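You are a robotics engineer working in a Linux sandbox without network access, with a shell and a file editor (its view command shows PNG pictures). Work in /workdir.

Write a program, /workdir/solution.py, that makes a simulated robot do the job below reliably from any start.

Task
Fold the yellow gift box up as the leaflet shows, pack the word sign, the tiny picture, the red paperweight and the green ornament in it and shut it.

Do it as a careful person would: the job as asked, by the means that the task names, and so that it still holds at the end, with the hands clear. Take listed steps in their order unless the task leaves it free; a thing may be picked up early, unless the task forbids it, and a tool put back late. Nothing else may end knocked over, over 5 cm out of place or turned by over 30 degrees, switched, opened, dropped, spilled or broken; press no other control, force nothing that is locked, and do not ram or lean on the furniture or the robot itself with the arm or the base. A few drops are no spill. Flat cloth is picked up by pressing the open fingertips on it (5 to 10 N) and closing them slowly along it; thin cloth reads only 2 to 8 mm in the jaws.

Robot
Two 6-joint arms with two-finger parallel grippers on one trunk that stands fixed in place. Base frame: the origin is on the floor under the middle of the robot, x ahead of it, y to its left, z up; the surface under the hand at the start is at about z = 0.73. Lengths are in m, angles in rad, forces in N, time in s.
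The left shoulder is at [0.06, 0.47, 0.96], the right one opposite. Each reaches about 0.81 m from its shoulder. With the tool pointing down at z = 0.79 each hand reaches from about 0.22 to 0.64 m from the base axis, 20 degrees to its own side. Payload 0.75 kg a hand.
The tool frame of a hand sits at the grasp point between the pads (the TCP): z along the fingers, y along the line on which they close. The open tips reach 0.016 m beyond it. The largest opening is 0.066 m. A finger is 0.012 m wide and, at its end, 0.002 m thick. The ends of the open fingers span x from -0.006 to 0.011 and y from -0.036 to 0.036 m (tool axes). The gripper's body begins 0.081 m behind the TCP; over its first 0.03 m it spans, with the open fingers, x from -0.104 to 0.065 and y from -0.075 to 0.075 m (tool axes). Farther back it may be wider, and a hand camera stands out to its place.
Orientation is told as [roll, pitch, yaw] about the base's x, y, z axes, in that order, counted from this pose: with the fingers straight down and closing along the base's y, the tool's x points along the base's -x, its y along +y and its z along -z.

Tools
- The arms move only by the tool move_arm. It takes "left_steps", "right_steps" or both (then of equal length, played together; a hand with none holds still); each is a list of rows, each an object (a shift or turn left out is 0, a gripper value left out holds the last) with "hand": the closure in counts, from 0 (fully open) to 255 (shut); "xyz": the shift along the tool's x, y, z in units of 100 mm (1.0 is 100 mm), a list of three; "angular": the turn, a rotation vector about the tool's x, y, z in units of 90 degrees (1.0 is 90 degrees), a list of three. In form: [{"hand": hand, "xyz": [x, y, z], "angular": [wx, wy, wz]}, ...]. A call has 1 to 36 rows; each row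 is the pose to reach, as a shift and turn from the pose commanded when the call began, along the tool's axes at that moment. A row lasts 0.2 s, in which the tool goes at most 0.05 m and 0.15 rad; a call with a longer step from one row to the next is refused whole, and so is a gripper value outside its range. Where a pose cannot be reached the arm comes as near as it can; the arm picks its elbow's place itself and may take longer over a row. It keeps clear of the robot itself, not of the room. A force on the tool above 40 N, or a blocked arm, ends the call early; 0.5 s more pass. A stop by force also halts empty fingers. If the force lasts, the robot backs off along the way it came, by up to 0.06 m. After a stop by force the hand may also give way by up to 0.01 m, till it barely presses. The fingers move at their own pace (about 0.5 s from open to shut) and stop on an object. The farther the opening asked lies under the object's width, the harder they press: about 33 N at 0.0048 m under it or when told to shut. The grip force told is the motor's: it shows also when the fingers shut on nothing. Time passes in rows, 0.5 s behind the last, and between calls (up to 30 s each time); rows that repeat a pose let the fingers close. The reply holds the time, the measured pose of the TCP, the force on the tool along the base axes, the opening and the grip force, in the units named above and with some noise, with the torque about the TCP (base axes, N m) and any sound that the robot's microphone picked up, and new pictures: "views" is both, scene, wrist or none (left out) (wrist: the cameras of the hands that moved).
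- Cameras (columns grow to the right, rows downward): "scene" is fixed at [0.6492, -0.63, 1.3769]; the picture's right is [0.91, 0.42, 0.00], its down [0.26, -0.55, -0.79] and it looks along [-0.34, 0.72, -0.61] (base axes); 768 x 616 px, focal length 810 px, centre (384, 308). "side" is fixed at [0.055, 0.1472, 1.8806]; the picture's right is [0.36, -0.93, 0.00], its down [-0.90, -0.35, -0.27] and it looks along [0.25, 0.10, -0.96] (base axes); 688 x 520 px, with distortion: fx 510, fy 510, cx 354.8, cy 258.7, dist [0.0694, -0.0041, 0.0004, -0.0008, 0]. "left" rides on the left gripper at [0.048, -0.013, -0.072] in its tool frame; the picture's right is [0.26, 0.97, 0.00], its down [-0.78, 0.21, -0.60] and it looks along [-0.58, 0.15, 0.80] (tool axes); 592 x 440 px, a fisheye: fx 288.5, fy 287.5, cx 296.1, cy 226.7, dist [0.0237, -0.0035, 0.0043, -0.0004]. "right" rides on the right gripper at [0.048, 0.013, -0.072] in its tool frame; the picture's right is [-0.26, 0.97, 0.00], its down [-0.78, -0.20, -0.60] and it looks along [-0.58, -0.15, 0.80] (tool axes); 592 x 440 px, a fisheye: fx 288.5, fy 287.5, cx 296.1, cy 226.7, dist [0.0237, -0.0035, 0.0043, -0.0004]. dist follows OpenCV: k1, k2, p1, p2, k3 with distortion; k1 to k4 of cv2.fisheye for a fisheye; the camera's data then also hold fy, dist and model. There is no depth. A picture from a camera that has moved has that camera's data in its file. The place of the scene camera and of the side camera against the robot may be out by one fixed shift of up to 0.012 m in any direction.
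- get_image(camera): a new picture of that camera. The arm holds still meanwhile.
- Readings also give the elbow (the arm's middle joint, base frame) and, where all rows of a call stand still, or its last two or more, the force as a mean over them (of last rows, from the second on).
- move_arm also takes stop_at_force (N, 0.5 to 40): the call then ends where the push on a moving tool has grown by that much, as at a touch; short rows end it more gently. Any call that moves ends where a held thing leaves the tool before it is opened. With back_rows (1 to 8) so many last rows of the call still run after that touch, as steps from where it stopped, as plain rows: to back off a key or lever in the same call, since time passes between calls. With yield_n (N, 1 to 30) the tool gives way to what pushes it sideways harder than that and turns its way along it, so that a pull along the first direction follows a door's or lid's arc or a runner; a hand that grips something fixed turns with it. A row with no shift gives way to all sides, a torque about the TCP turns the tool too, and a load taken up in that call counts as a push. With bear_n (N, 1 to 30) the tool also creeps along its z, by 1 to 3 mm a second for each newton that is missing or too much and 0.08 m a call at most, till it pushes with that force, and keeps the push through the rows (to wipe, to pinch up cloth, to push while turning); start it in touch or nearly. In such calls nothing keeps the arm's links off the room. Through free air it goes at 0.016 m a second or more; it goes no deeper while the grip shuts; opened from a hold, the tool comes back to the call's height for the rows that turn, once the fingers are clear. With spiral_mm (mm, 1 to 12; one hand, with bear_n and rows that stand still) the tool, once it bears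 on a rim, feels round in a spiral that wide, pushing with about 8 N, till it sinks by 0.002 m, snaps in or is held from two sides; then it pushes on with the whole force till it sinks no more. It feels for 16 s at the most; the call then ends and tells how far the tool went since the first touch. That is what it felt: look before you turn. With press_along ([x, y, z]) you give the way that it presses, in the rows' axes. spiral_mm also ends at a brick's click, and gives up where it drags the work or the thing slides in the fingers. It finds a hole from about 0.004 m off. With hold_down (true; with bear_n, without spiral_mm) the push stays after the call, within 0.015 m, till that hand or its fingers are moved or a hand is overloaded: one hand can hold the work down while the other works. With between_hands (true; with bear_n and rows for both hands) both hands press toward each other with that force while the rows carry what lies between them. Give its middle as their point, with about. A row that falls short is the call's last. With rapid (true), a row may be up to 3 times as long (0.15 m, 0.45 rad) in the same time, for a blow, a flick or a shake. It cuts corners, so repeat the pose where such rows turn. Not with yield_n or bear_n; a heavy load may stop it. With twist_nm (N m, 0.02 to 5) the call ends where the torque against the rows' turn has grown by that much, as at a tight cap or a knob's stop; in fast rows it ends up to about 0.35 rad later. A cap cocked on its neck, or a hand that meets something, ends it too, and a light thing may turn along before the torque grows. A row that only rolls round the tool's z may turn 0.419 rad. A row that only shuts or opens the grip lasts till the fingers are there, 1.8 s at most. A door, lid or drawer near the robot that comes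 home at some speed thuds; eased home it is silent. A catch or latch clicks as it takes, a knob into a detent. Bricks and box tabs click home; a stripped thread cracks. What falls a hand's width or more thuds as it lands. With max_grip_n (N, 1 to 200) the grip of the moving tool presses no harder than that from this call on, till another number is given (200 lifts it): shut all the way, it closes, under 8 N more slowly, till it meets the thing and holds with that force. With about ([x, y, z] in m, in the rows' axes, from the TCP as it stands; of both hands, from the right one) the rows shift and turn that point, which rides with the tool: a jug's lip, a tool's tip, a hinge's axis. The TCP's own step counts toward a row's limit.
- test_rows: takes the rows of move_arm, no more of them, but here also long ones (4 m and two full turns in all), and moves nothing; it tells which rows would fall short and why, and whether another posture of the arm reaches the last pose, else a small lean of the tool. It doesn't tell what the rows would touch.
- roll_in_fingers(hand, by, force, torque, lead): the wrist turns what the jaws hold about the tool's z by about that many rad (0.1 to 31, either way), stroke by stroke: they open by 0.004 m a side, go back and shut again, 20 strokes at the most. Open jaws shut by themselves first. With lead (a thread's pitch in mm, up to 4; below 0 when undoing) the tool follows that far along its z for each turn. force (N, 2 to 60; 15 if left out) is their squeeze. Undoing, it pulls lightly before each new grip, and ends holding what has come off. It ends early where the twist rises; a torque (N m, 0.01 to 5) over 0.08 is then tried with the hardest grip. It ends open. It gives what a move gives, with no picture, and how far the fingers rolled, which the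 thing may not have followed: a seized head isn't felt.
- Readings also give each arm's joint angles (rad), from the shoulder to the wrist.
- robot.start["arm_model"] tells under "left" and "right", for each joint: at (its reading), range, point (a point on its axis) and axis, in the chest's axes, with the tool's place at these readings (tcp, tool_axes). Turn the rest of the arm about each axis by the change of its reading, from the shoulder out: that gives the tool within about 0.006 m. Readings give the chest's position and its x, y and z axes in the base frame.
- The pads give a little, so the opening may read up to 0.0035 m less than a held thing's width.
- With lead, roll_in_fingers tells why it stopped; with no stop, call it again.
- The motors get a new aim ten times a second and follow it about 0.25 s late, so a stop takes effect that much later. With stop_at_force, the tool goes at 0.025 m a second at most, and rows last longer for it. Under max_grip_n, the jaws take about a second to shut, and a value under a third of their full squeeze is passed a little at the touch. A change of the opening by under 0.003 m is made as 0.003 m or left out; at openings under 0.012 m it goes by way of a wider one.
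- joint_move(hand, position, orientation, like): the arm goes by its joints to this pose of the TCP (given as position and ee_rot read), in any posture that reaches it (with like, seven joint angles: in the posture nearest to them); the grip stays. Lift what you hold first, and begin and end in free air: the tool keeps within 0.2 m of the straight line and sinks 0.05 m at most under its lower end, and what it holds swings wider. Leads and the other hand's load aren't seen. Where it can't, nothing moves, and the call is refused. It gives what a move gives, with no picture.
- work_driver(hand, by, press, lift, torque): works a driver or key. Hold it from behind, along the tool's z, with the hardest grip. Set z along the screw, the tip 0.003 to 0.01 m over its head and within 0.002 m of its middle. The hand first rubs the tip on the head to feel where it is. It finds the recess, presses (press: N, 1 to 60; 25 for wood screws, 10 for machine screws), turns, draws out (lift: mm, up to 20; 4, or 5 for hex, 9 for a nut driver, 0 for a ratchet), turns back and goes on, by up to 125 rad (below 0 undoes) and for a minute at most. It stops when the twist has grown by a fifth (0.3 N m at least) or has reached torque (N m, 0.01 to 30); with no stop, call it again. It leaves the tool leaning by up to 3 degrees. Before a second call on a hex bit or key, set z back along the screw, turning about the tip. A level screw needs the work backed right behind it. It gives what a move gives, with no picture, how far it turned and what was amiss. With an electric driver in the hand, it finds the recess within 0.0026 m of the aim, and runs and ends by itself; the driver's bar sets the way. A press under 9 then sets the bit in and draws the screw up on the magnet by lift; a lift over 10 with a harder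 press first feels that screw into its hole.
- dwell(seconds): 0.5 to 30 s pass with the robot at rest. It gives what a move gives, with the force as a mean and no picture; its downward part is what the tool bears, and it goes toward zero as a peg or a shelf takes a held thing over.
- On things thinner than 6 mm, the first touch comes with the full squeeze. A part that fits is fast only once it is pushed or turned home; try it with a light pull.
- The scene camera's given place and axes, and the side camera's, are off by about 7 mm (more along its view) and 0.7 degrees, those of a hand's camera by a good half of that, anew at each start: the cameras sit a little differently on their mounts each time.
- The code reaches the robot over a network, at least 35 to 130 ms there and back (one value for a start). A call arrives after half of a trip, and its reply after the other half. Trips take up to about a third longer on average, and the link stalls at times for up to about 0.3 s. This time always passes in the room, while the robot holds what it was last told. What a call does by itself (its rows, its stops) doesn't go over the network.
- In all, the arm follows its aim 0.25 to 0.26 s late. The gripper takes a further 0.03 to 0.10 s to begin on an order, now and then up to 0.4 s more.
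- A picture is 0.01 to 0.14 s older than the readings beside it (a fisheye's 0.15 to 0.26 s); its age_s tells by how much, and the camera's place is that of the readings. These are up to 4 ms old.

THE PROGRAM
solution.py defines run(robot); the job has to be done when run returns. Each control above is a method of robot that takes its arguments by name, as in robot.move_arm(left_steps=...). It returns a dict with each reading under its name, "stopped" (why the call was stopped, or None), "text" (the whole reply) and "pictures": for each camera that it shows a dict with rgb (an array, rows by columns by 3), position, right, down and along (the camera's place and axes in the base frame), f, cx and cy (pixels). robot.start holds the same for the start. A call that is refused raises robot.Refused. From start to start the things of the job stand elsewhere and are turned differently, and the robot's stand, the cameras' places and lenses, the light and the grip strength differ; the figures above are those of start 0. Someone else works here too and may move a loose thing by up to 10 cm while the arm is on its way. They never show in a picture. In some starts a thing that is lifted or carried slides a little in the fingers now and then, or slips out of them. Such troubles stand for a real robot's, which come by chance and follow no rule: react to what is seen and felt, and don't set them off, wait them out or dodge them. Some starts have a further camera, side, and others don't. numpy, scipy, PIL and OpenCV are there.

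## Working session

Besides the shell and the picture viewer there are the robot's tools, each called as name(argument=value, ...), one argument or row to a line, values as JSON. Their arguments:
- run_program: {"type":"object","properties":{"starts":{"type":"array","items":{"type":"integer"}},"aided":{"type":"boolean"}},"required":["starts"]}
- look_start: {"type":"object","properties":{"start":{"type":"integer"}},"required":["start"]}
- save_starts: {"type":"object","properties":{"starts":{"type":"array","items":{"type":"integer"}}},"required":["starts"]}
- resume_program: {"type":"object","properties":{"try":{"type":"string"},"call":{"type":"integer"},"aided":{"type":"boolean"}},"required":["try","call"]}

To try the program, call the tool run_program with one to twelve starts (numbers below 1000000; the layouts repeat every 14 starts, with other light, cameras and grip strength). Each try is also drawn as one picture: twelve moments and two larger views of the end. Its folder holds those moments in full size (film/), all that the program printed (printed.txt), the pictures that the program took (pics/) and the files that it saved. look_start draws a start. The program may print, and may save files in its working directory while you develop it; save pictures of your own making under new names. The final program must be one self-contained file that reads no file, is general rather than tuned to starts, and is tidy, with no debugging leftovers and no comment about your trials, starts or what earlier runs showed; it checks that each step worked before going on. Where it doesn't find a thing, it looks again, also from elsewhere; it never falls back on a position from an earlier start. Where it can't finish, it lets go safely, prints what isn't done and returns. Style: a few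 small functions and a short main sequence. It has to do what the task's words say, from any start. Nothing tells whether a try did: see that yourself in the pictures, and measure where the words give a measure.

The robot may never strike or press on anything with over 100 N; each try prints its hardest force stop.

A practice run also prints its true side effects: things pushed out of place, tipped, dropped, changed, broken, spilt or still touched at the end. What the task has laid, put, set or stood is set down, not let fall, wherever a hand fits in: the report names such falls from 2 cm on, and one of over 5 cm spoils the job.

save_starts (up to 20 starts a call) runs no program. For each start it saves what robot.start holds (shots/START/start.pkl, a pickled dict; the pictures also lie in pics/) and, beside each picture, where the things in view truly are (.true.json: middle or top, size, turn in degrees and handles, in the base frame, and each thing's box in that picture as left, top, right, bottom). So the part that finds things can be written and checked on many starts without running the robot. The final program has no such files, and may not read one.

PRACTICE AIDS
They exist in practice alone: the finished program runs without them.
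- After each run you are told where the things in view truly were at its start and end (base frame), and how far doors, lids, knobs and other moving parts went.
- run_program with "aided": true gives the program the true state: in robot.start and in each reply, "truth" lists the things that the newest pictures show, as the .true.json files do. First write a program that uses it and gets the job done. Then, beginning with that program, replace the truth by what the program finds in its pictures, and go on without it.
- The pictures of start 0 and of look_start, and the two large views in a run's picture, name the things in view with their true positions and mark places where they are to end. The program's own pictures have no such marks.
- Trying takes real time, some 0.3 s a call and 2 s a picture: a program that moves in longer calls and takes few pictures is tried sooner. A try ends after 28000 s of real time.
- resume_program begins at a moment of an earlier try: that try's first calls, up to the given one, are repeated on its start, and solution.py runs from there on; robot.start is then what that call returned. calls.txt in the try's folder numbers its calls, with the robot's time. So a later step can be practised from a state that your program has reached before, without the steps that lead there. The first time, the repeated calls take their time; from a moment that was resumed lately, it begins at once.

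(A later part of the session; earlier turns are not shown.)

View /workdir/runs/096_start114/film.png

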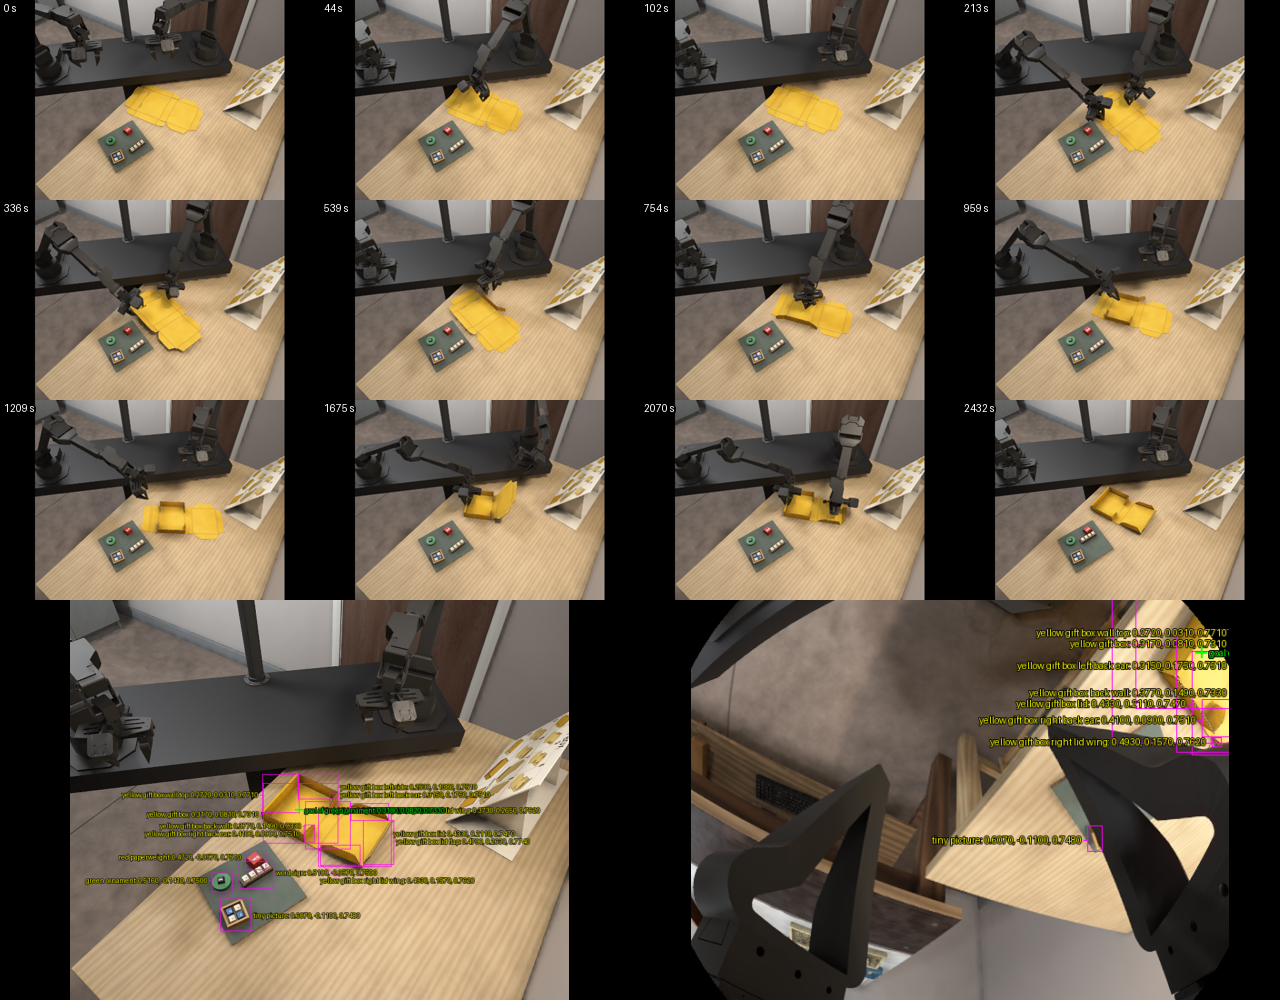

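```bash
cd /workdir && cat src/p8.py src/p9.py
```

```text
# ---------------------------------------------------------------- folding the lid

def front_pinches(job, box, moves=(np.eye(4),)):
    return lambda arm: pinches(job, box, arm, [('front', x, -92) for x in (30, 0, 55)], [90], moves)


def secure(job, planner, station):
    """Holds the box by its front wall at a station and looks again. Gives the other arm and what was chosen for it."""
    found = settle(job, planner, STATIONS[station])
    job.pinch(found.hold)
    job.weigh_down(12)
    job.observe({name: job.box.angles[name] for name in ('back', 'lid')})
    return found.arm, found.choice


def raise_stroke(box, R):
    arc = [(-125, 135, 3.5), (-98, 135, 3.5)] + [(-98 + a / 12, 135 - a / 10, a) for a in range(9, 109, 9)]
    return [box.tool((x, 70.6 + r * cos(a), r * sin(a)), R, toe(R)) for x, r, a in arc]


def plan_raise(job, box):
    options = []
    for swing, tilt, spin in product((-30, -50, -70), (45, 35), (0, 180)):
        R = lean(turn(Z, swing) @ X, tilt) @ turn(Z, spin)
        poses = raise_stroke(box, R)
        options.append((abs(swing + 30) / 10 + (45 - tilt) / 3 + spin / 90, R, [backed(poses[0], 75)] + poses[::3] + poses[-1:], 0))
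    return plan(job, options, front_pinches(job, box, [np.eye(4), box.tipped(-72, 17)]))


def raise_lid(job, name, tried):
    """Tips the box to get a finger under the lid, and swings the lid and the back wall up."""
    _, arm, R, hold = settle(job, lambda box: plan_raise(job, box), STATIONS['lid'])
    poses = raise_stroke(job.box, R)
    job.pinch(hold)
    job.go(hold.arm, job.box.tipped(-72, 17) @ hold.pose, step=5, free=False)
    job.descend(arm, poses[0], 0, slanting=True)
    job.go(arm, *poses[:2], step=5, free=False)
    job.go(hold.arm, hold.pose, step=5, free=False)
    job.weigh_down(12)
    job.go(arm, *poses[2:], free=False)
    job.wait(10)
    job.go(arm, *poses[-2:-7:-1], rest=0)
    job.go(arm, backed(poses[-6], 80))
    job.let_go()


def flap_stroke(box, name, cant, flip, lower):
    """The poses that turn a pinched flap of the lid over, while the lid is lowered by some degrees."""
    s = side_of(name)
    spot, into = ((103 * s, 210), (-s * sin(cant), -cos(cant), 0)) if s else ((0, 257), (sin(cant), -cos(cant), 0))
    return [astride(box.bent({name: a, 'back': box.angles['back'] - lower * min(a, 60) / 60}), name, spot, into, flip)
            for a in np.linspace(box.angles[name], 145 if s else 104, 16)]


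def plan_flap(job, box, name):
    options, cants = [], (0, 20, -20, 35) if name == 'tuck' else (30, 25, 35, 20, 45)
    for choice in product(cants, (1, -1), (0, -15, 15, 30)):
        poses = flap_stroke(box, name, *choice)
        options.append((abs(choice[0] - cants[0]) / 5 + abs(choice[2]) / 5, choice, [backed(poses[0], 60)] + poses[::3], 20))
    return plan(job, options, front_pinches(job, box))


def turn_flap(job, name, tried):
    arm, choice = secure(job, lambda box: plan_flap(job, box, name), 'lid')
    poses = flap_stroke(job.box, name, *choice)
    job.clamp(arm, poses[0], OPEN)
    job.go(arm, *poses[1:], free=False)
    job.wait(10)
    job.go(arm, *poses[-2:8:-1], free=False)
    job.let_go()


def mash_stroke(box, name, R, last=157):
    """The poses and forces that press the lid down by a standing wing's edge and then fold that wing far over."""
    flap, first, poses, forces = Flap(name, 190), box.angles[name], [], []
    steps = [(1, first, 25, 0), (1, first, 8, 0)] + [(share, first, 0, 1) for share in np.linspace(1, 0, 5)] + [(0, first, 0, 4)]
    steps += [(0, a, 0, np.interp(a, (100, 125, 160), (8, 3, 0))) for a in np.linspace(first, last, 13)]
    for share, a, lift, press in steps:
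        slope = max(148 - a, 0)
        radius = flap.length - 9 * cos(slope)
        tip = flap.under(a, radius) - flap.out(a + 90) * 9 * sin(slope) + Z * lift
        poses.append(box.tool(apply(folded({crease: share * box.angles[crease] for crease in ('back', 'lid')})['lid'], tip), R, toe(R)))
        forces.append(box.way(flap.out(a + 90) * min(150, 5 * (a - first)) / radius - flap.out(a) * press))
    return poses, forces


def plan_mash(job, box, name):
    options = []
    for tilt, swing, spin in product((38, 30), (0, 30, -30), (0, 90, -90, 180)):
        R = lean(turn(Z, swing) @ PANELS[name].way, tilt) @ turn(Z, spin)
        options.append((abs(tilt - 38) / 4 + abs(swing) / 8, R, mash_stroke(box, name, R)[0][::4], 0))
    return plan(job, options, front_pinches(job, box))


def mash_wing(job, name, tried):
    """Sharpens a wing's crease against the table, so that the wing clears the side wall."""
    arm, R = secure(job, lambda box: plan_mash(job, box, name), 'lid')
    poses, forces = mash_stroke(job.box, name, R, min(157 + 4 * tried, 168))
    job.descend(arm, poses[0], 0)
    job.bear(arm, poses, forces, toe(R))
    job.wait(10)
    job.go(arm, *poses[-3:7:-2], moved(poses[8], Z * 90), step=10)
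    job.let_go()


# ---------------------------------------------------------------- packing

def gripping(place, spin, pitch, roll, opening):
    """The tool's pose for a gift that stands at a place."""
    height = place.floor + 8 + max(0, opening / 2 * abs(sin(roll)) - 2)
    aside = turn(Z, spin) @ Y * -10 * sin(roll)
    return place.tool(aside + Z * height, turn(Z, spin) @ turn(X, roll) @ turn(Y, pitch) @ DOWN, TIP - Z * 5)


def clearance(T, opening, points):
    """How far (mm) the points stay outside the fingers; below zero if they are in the way."""
    x, y, z = (apply(inv(T), points) * 1000 - TIP).T
    up = np.clip(-z / 64, 0, 1)
    return np.max([np.abs(x) - 6 - 21 * up, np.abs(y) - opening / 2 - 2 - 26 * up, opening / 2 - np.abs(y), z], 0).min()


def plan_pack(job, name):
    """The arm, if any, its poses for taking a gift and for setting it down, and the gift's place in the box."""
    gift, box, best = GIFTS[name], job.box, (0, None, None, None, None)
    slot = Place(*box.point((*gift.slot, 0))[:2], box.yaw, CARD)
    things = cloud(box.standing(), *job.table.tall, *[place.solid(GIFTS[other]) for other, place in job.gifts.items() if other != name])

    def grips(arm, place, pitch, rolls, opening):
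        for spin, roll in product(range(0, 360, 180 if gift.length > gift.width else np.clip(gift.symmetry, 30, 90)), rolls):
            T = gripping(place, spin, pitch, roll, opening)
            hulls, room = arm.sweep([T, moved(T, Z * 60)], opening)
            if room > 0:
                room = min(room, 20, 3 * distance(things, hulls), 12 + 1.5 * clearance(T, opening, things.data)) - abs(roll) / 3
            yield room, T

    rolls = [roll for roll in (0, 8, -8, 14, -14, 19, -19) if gift.width * sin(abs(roll)) < gift.parts[0][1][:, 2].max() - 3]
    for arm, pitch in product(job.arms, (0, 10, -10, 20, -20, 30, -30)):
        take, put = (max(options, key=lambda option: option[0]) for options in (
            grips(arm, job.gifts[name], pitch, rolls, min(gift.width + 22, OPEN)),
            grips(arm, slot, pitch, (0, 6, -6, 12, -12), gift.width + 7)))
        worth = min(take[0], put[0]) + (take[0] + put[0]) / 10 - abs(pitch) / 8 - 12 * (arm is job.left)
        if worth > best[0]:
            best = worth, arm, take[1], put[1], slot
    return best[1:]


def draw_nearer(job, name):
    """Drags a gift a little way towards the right shoulder, with a fingertip on its nearer end."""
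    gift, place, arm = GIFTS[name], job.gifts[name], job.right
    ends = [place.point((s * (gift.length - gift.width) / 2, 0, place.floor + gift.height)) for s in (1, -1)]
    end = min(ends, key=lambda end: norm(end - arm.shoulder))
    outward = unit((end - arm.shoulder) * (1, 1, 0))
    R = lean(outward, 45)
    T = pose(end + (outward * 4 - R @ toe(R)) / 1000, R)
    job.press(Hold(0, arm, T, toe(R), None), 6)
    job.bear(arm, [moved(T, -outward * mm) for mm in range(0, 48, 4)], [-Z * 6 - outward * 2] * 12, toe(R))
    job.let_go()
    job.gifts[name] = Place(*(place.point((0, 0, 0)) - outward * 0.025)[:2])


def find_gift(job, name, near):
    """Looks for a gift around a place; if it is not there, more widely and from elsewhere."""
    gift, arm = GIFTS[name], job.right
    job.park(job.left)
    for reach, way in zip((40, 130, 130, 220, 220), ((0.15, 20, 0, 0), (0.22, 15, 0, 0), (0.18, 25, 35, 0), (0.3, 10, -25, 0), (0.3, 20, 25, 0))):
        place = spot_gift(job.look(arm, near.point((0, 0, 20)), *way), gift, near, reach)
        if reach > 40 and place.score > 0.25:
            place = spot_gift(job.look(arm, place.point((0, 0, 20)), 0.15, *way[1:]), gift, place, 40)
        if place.score > (0.26 if place.floor == CARD else 0.32):
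            job.gifts[name] = place
            return
    raise Trouble('the %s is not to be seen' % name)


def is_packed(job, name):
    """Whether a gift stands in the box, clear of where the lid's flaps come."""
    points = job.box.local(job.gifts[name].solid(GIFTS[name]))
    return (np.abs(points[:, :2] - (0, 3)) < (71, 59)).all()


def carrying(job, arm, gift, take, put):
    """The poses that carry a gift low, and over the wall with its lowest corner just clear of that."""
    along, poses = take[:3, :3].T @ unit(np.cross(take[:3, 1], Z)), []
    for q in np.linspace(arm.joints(moved(take, Z * 45)), arm.joints(moved(put, Z * 55)), 9):
        T = arm.chain(q)[0]
        x, y, z = job.box.local(apply(T, TIP / 1000))
        dip = 3 + abs(T[2, :3] @ along) * gift.length / 2 + abs(T[2, 1]) * gift.width / 2
        poses.append(moved(T, Z * (np.interp(np.hypot(x, y), (170, 220), (56, 46)) + dip - z)))
    return poses


def convey(job, arm, name, poses):
    """Carries a gift through the poses, and higher than that if it hangs by its narrow top."""
    for T in poses:
        if job.slipped or arm.opening < 8:
            raise Trouble('it is not in the hand')
        job.go(arm, moved(T, Z * 12 * (arm.opening < GIFTS[name].width - 4)), step=20, rest=int(T is poses[-1]), free=False)
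        job.gifts[name] = Place(*T[:2, 3])


def box_stays(job):
    """Whether the hands' cameras show the box where it was."""
    views = [job.snap(arm) for arm in job.arms]
    box = track(job.box, views, ['back', 'lid'])
    return certainty(box, views) > 0.42 and max(np.divide(gap(box.T, job.box.T), (0.011, 0.08))) < 1


def bring_to_pack(job):
    settle(job, lambda box: Plan(20, None, None, None), STATIONS['pack'])


def move_gift(job, name, tried):
    """Takes a gift, after a last look from just above it, and sets it down in the box; or back, if the box is not where it was."""
    gift, place = GIFTS[name], job.gifts[name]
    arm, take, put, slot = plan_pack(job, name)
    if not arm:
        return draw_nearer(job, name)
    job.park(job.other(arm))
    job.fly(arm, moved(take, Z * 65), gift.width + 22, rest=2)
    seen = spot_gift(job.snap(arm), gift, place, 20)
    shift = (seen.T - place.T)[:3, 3] * 1000
    if seen.score < 0.18 or norm(shift) > 8 + 4 * tried:
        raise Trouble('it is not where it was')
    take = moved(take, shift)
    route = carrying(job, arm, gift, take, put)
    job.go(arm, moved(take, Z * 20), moved(take, Z * 5), step=10)
    job.go(arm, take, step=3)
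    job.go(arm, moved(take, -Z * (1 + min(tried, 2) + 18 * abs(take[2, 1]))), grip=0, rest=3, free=False)
    job.slipped = False
    try:
        convey(job, arm, name, route)
        if not box_stays(job):
            convey(job, arm, name, route[::-1])
            put, slot = take, place
        job.go(arm, moved(put, Z * 20))
        job.go(arm, moved(put, Z * 0.5), step=5)
        job.gifts[name] = slot
    finally:
        job.go(arm, moved(arm.pose, -Z), grip=gift.width + 9, rest=2, free=False)
        job.rise(arm, 80)
    job.park(arm)


def pack(job):
    bring_to_pack(job)
    for name in GIFTS:
        find_gift(job, name, Place(*job.table.board.mean(0)[:2]))
    for name in list(GIFTS) * 2:
        for tried in range(9):
            find_gift(job, name, job.gifts[name])
            if is_packed(job, name):
                break
            if tried == 8:
                raise Trouble('the %s is not in the box' % name)
            attempt(job, move_gift, name, tried, {crease: job.box.angles[crease] for crease in ('back', 'lid')})
            bring_to_pack(job)
    job.around = job.table.tall
    job.let_go()


# ---------------------------------------------------------------- shutting

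# The stages of tucking in: the lid's angle ajar, the opening, the tilt, the press, and the share of the push that is kept.
TUCK = ([(19, opening, 0, 1, 1) for opening in (60, 54, 49, 45, 41, 41)] + [(ajar, 41, 19 - ajar, 2, 1) for ajar in (15.5, 12, 9, 9)]
        + [(9, 46, 9, 3, 0.6), (9, 53, 7, 3, 0.3), (9, 60, 2, 3, 0), (8, OPEN, -6, 3, 0)])


def swing_strokes(box, R):
    """The poses that get a fingertip behind the lid's left edge, swing the lid up and over, and bring it half down."""
    def on_lid(slope, x, off):
        back = min(slope - box.angles['lid'], 88)
        return apply(folded({'back': back, 'lid': slope - back})['lid'], (x, np.interp(box.angles['lid'], (15, 45), (215, 177)), -off))

    first = box.angles['back'] + box.angles['lid']
    over = [on_lid(a, np.interp(a, (20, 60, 88, 108), (-78, -68, -68, -43)), np.interp(a, (20, 88, 95), (14, 8, 0)))
            for a in np.linspace(first + 8, max(123, first + 8), 14)]
    under = [on_lid(first, x, 25) * (1, 1, first > 20) for x in np.linspace(-110, over[0][0] - 3, 5)]
    return [[box.tool(tip, R, toe(R)) for tip in part] for part in (under, over, np.linspace(over[-1], (-43, 15, 76), 8))]


def plan_swing(job, box):
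    options = []
    for swing, tilt, spin in product((-20, -40, 0), (45, 35), (0, 180)):
        R = lean(turn(Z, swing) @ X, tilt) @ turn(Z, spin)
        options.append((abs(swing + 20) / 10 + (45 - tilt) / 3 + spin / 90, R, sum(swing_strokes(box, R), [])[::-2], 0))
    found = plan(job, options, lambda arm: [hold for hold in pinches(job, box, arm, [('front', 52, -97)], [90])
                                            if -0.7 < box.way(X) @ hold.pose[:3, 2] < -0.5])
    return found._replace(worth=min(found.worth, plan_tuck(job, box).worth))


def swing_lid(job):
    """Swings the lid over. The hand at the front wall leaves before the lid reaches it; the other one stays on the lid."""
    arm, R = secure(job, lambda box: plan_swing(job, box), 'pack')
    box, (_, holder, grip, _, _), (under, over, down) = job.box, job.hold, swing_strokes(job.box, R)
    if box.angles['back'] + box.angles['lid'] > 20:
        job.descend(arm, under[0], 0)
        job.go(arm, under[-1], step=8)
    else:
        job.skim(arm, under, [0 * Z] * len(under), 0, toe(R), 3)
    job.go(arm, *over, step=12, free=False)
    job.wait(10)
    job.go(holder, grip, step=3, free=False)
    job.go(holder, grip, grip=24, rest=3, free=False)
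    job.go(holder, backed(grip, 34), step=6, free=False)
    job.go(holder, moved(backed(grip, 45), box.way((70, -20, 30))))
    job.go(arm, *down, step=8, free=False)
    job.box, job.hold = box.bent({'back': 89, 'lid': 62}), None


def straddle(box, x, cant, ajar, opening, tilt):
    """The tool's pose with one fingertip on the lid, which is some degrees ajar, and the other one before its tuck."""
    R = lean(Y, tilt, X) @ turn(Y, cant)
    return box.tool((x, 70.6 - 86 * cos(ajar), 43.5 + 86 * sin(ajar)), R, fingertip(R, Y, opening))


def plan_tuck(job, box):
    def props(arm):
        for tilt, swing, spin in product((35, 45), (0, 30, 50), (0, 180)):
            R = lean(turn(Z, swing) @ -Y, tilt) @ turn(Z, spin)
            T = box.tool((30, 81, 28), R, toe(R))
            hulls, room = arm.sweep([T, moved(T, box.way(Y * 15 + Z * 75))], 0)
            if room > 3 and arm is job.left:
                yield Hold(min(room, 25) - swing / 10 - (tilt - 35) / 5, arm, T, toe(R), hulls[0])

    return plan(job, [(abs(x - 35) / 15 + abs(cant - 15) / 5, (x, cant), [straddle(box, x, cant, *stage[:3]) for stage in TUCK[::-2]], OPEN)
                      for x, cant in product((35, 20), (0, 10, 20))], props)


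def tuck_in(job):
    """One finger lowers the lid and the other one bends the tuck back past the front wall, while the back wall is propped.

    The tuck is bent no farther than it must be, as it is its spring that keeps the lid shut.
    """
    _, arm, choice, hold = plan_tuck(job, job.box)
    if not hold:
        raise Trouble('the hands do not reach the lid')
    _, other, prop, tip, _ = hold
    job.fly(arm, moved(straddle(job.box, *choice, 19, OPEN, 0), Z * 75), OPEN, rest=2)
    views = [job.snap(arm)]
    before, box = job.box, track(job.box, views, ['lid'])
    if certainty(box, views) < 0.5:
        raise Trouble('the box is not where it was')
    job.box, prop, top = box, box.T @ inv(before.T) @ prop, straddle(box, *choice, 19, OPEN, 0)
    job.go(arm, moved(top, Z * 30))
    job.go(arm, top, step=5, free=False)
    job.rise(other)
    behind = moved(prop, box.way(Y * 15))
    job.descend(other, behind, 0)
    job.go(other, behind, prop, step=5, free=False)
    push, stay = Strut(arm, TIP, box.way(Y)), Strut(other, tip, box.way(-Y))
    for ajar, arm.grip, tilt, press, share in TUCK:
        push.force, stay.force = push.force * share, stay.force * share
        job.play({arm: push.orders(straddle(box, *choice, ajar, arm.grip, tilt), -Z * press), other: stay.orders(prop)})
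        push.learn()
        stay.learn()
    poses = [straddle(box, *choice, ajar, OPEN, -6) for ajar in (6, 4, 2, 1, 0, 0, 0)]
    job.bear(arm, poses, [-Z * f for f in (4, 5, 6, 8, 10, 12, 12)], fingertip(top[:3, :3], box.way(Y), OPEN))
    job.wait(25)
    job.go(other, behind, step=8, free=False)
    job.rise(other)
    job.park(other)
    job.rise(arm)


def lid_ajar(box):
    return 180 - box.angles['back'] - box.angles['lid']


def shut_lid(job, name, tried):
    """Shuts the lid, or only presses it home if its tuck is already in."""
    if lid_ajar(job.box) < 20:
        R = lean(Y, 15)
        job.press(Hold(0, job.right, job.box.tool((10, -42, 42), R, toe(R)), toe(R), None), 14)
        job.wait(25)
    else:
        swing_lid(job)
        tuck_in(job)
    job.let_go()
    job.wait(20)


# ---------------------------------------------------------------- the job

def attempt(job, step, name, tried, *outcomes):
    """Does a step, which is likely to leave the creases as in one of the outcomes, and looks what came of it."""
    try:
        step(job, name, tried)
    except Trouble as trouble:
        print('%s: %s' % (name, trouble))
        job.let_go()
    job.observe(*outcomes)


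def insist(job, step, name, least, expected):
    """Repeats a step till the pictures show a crease folded that far."""
    tried = 0
    while job.box.angles[name] < least * (1 - 0.025 * min(tried, 5)):
        if tried == 7:
            raise Trouble('the crease of the %s is not folded' % name)
        attempt(job, step, name, tried, expected)
        tried += 1


def fold_sides(job):
    for name in SIDES:
        insist(job, prise_side, name, 9, {name: 15, opposite(name): job.box.angles[opposite(name)]})
    for name in sorted(SIDES, key=lambda name: -plan_side(job, job.box, name).worth):
        insist(job, fold_side, name, 84, {name: 93, name.replace('side', 'front ear'): -40, name.replace('side', 'back ear'): -40})


def fold_ears(job):
    for name in ('right front ear', 'right back ear', 'left back ear', 'left front ear'):
        insist(job, fold_ear, name, 86 if 'back' in name else 77, {name: 88, PANELS[name].parent: 86})


def fold_front_wall(job):
    insist(job, fold_front, 'front', 80, {'front': 89, 'top': 80, 'inner': 99})
    job.box = job.box.bent({'front': 89, 'top': 80, 'inner': 99, 'left front ear': 90, 'right front ear': 90, **dict.fromkeys(SIDES, 88)})


def fold_lid(job):
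    insist(job, raise_lid, 'back', 33, {'back': 47, 'lid': 11})
    for name, least in (('left wing', 65), ('right wing', 65), ('tuck', 47)):
        insist(job, turn_flap, name, least, {'back': job.box.angles['back'], 'lid': job.box.angles['lid'], name: least + 15})
    for name in ('left wing', 'right wing'):
        insist(job, mash_wing, name, 89, {'back': 12, 'lid': 0, name: 97})


def shut(job):
    for tried in range(6):
        attempt(job, shut_lid, 'lid', tried, {'back': 87, 'lid': 92, 'tuck': 86}, {'back': 45, 'lid': 42, 'tuck': 60})
        if lid_ajar(job.box) < 3:
            return
    raise Trouble('the lid does not stay shut')


def run(robot):
    job, steps = Job(robot), [Job.survey, fold_sides, fold_ears, fold_front_wall, fold_lid, pack, shut]
    try:
        while steps:
            steps[0](job)
            steps.pop(0)
    except Trouble as trouble:
        print('Not done: %s (%s).' % (', '.join(step.__name__.replace('_', ' ') for step in steps), trouble))
        with suppress(Trouble):
            job.let_go()
```

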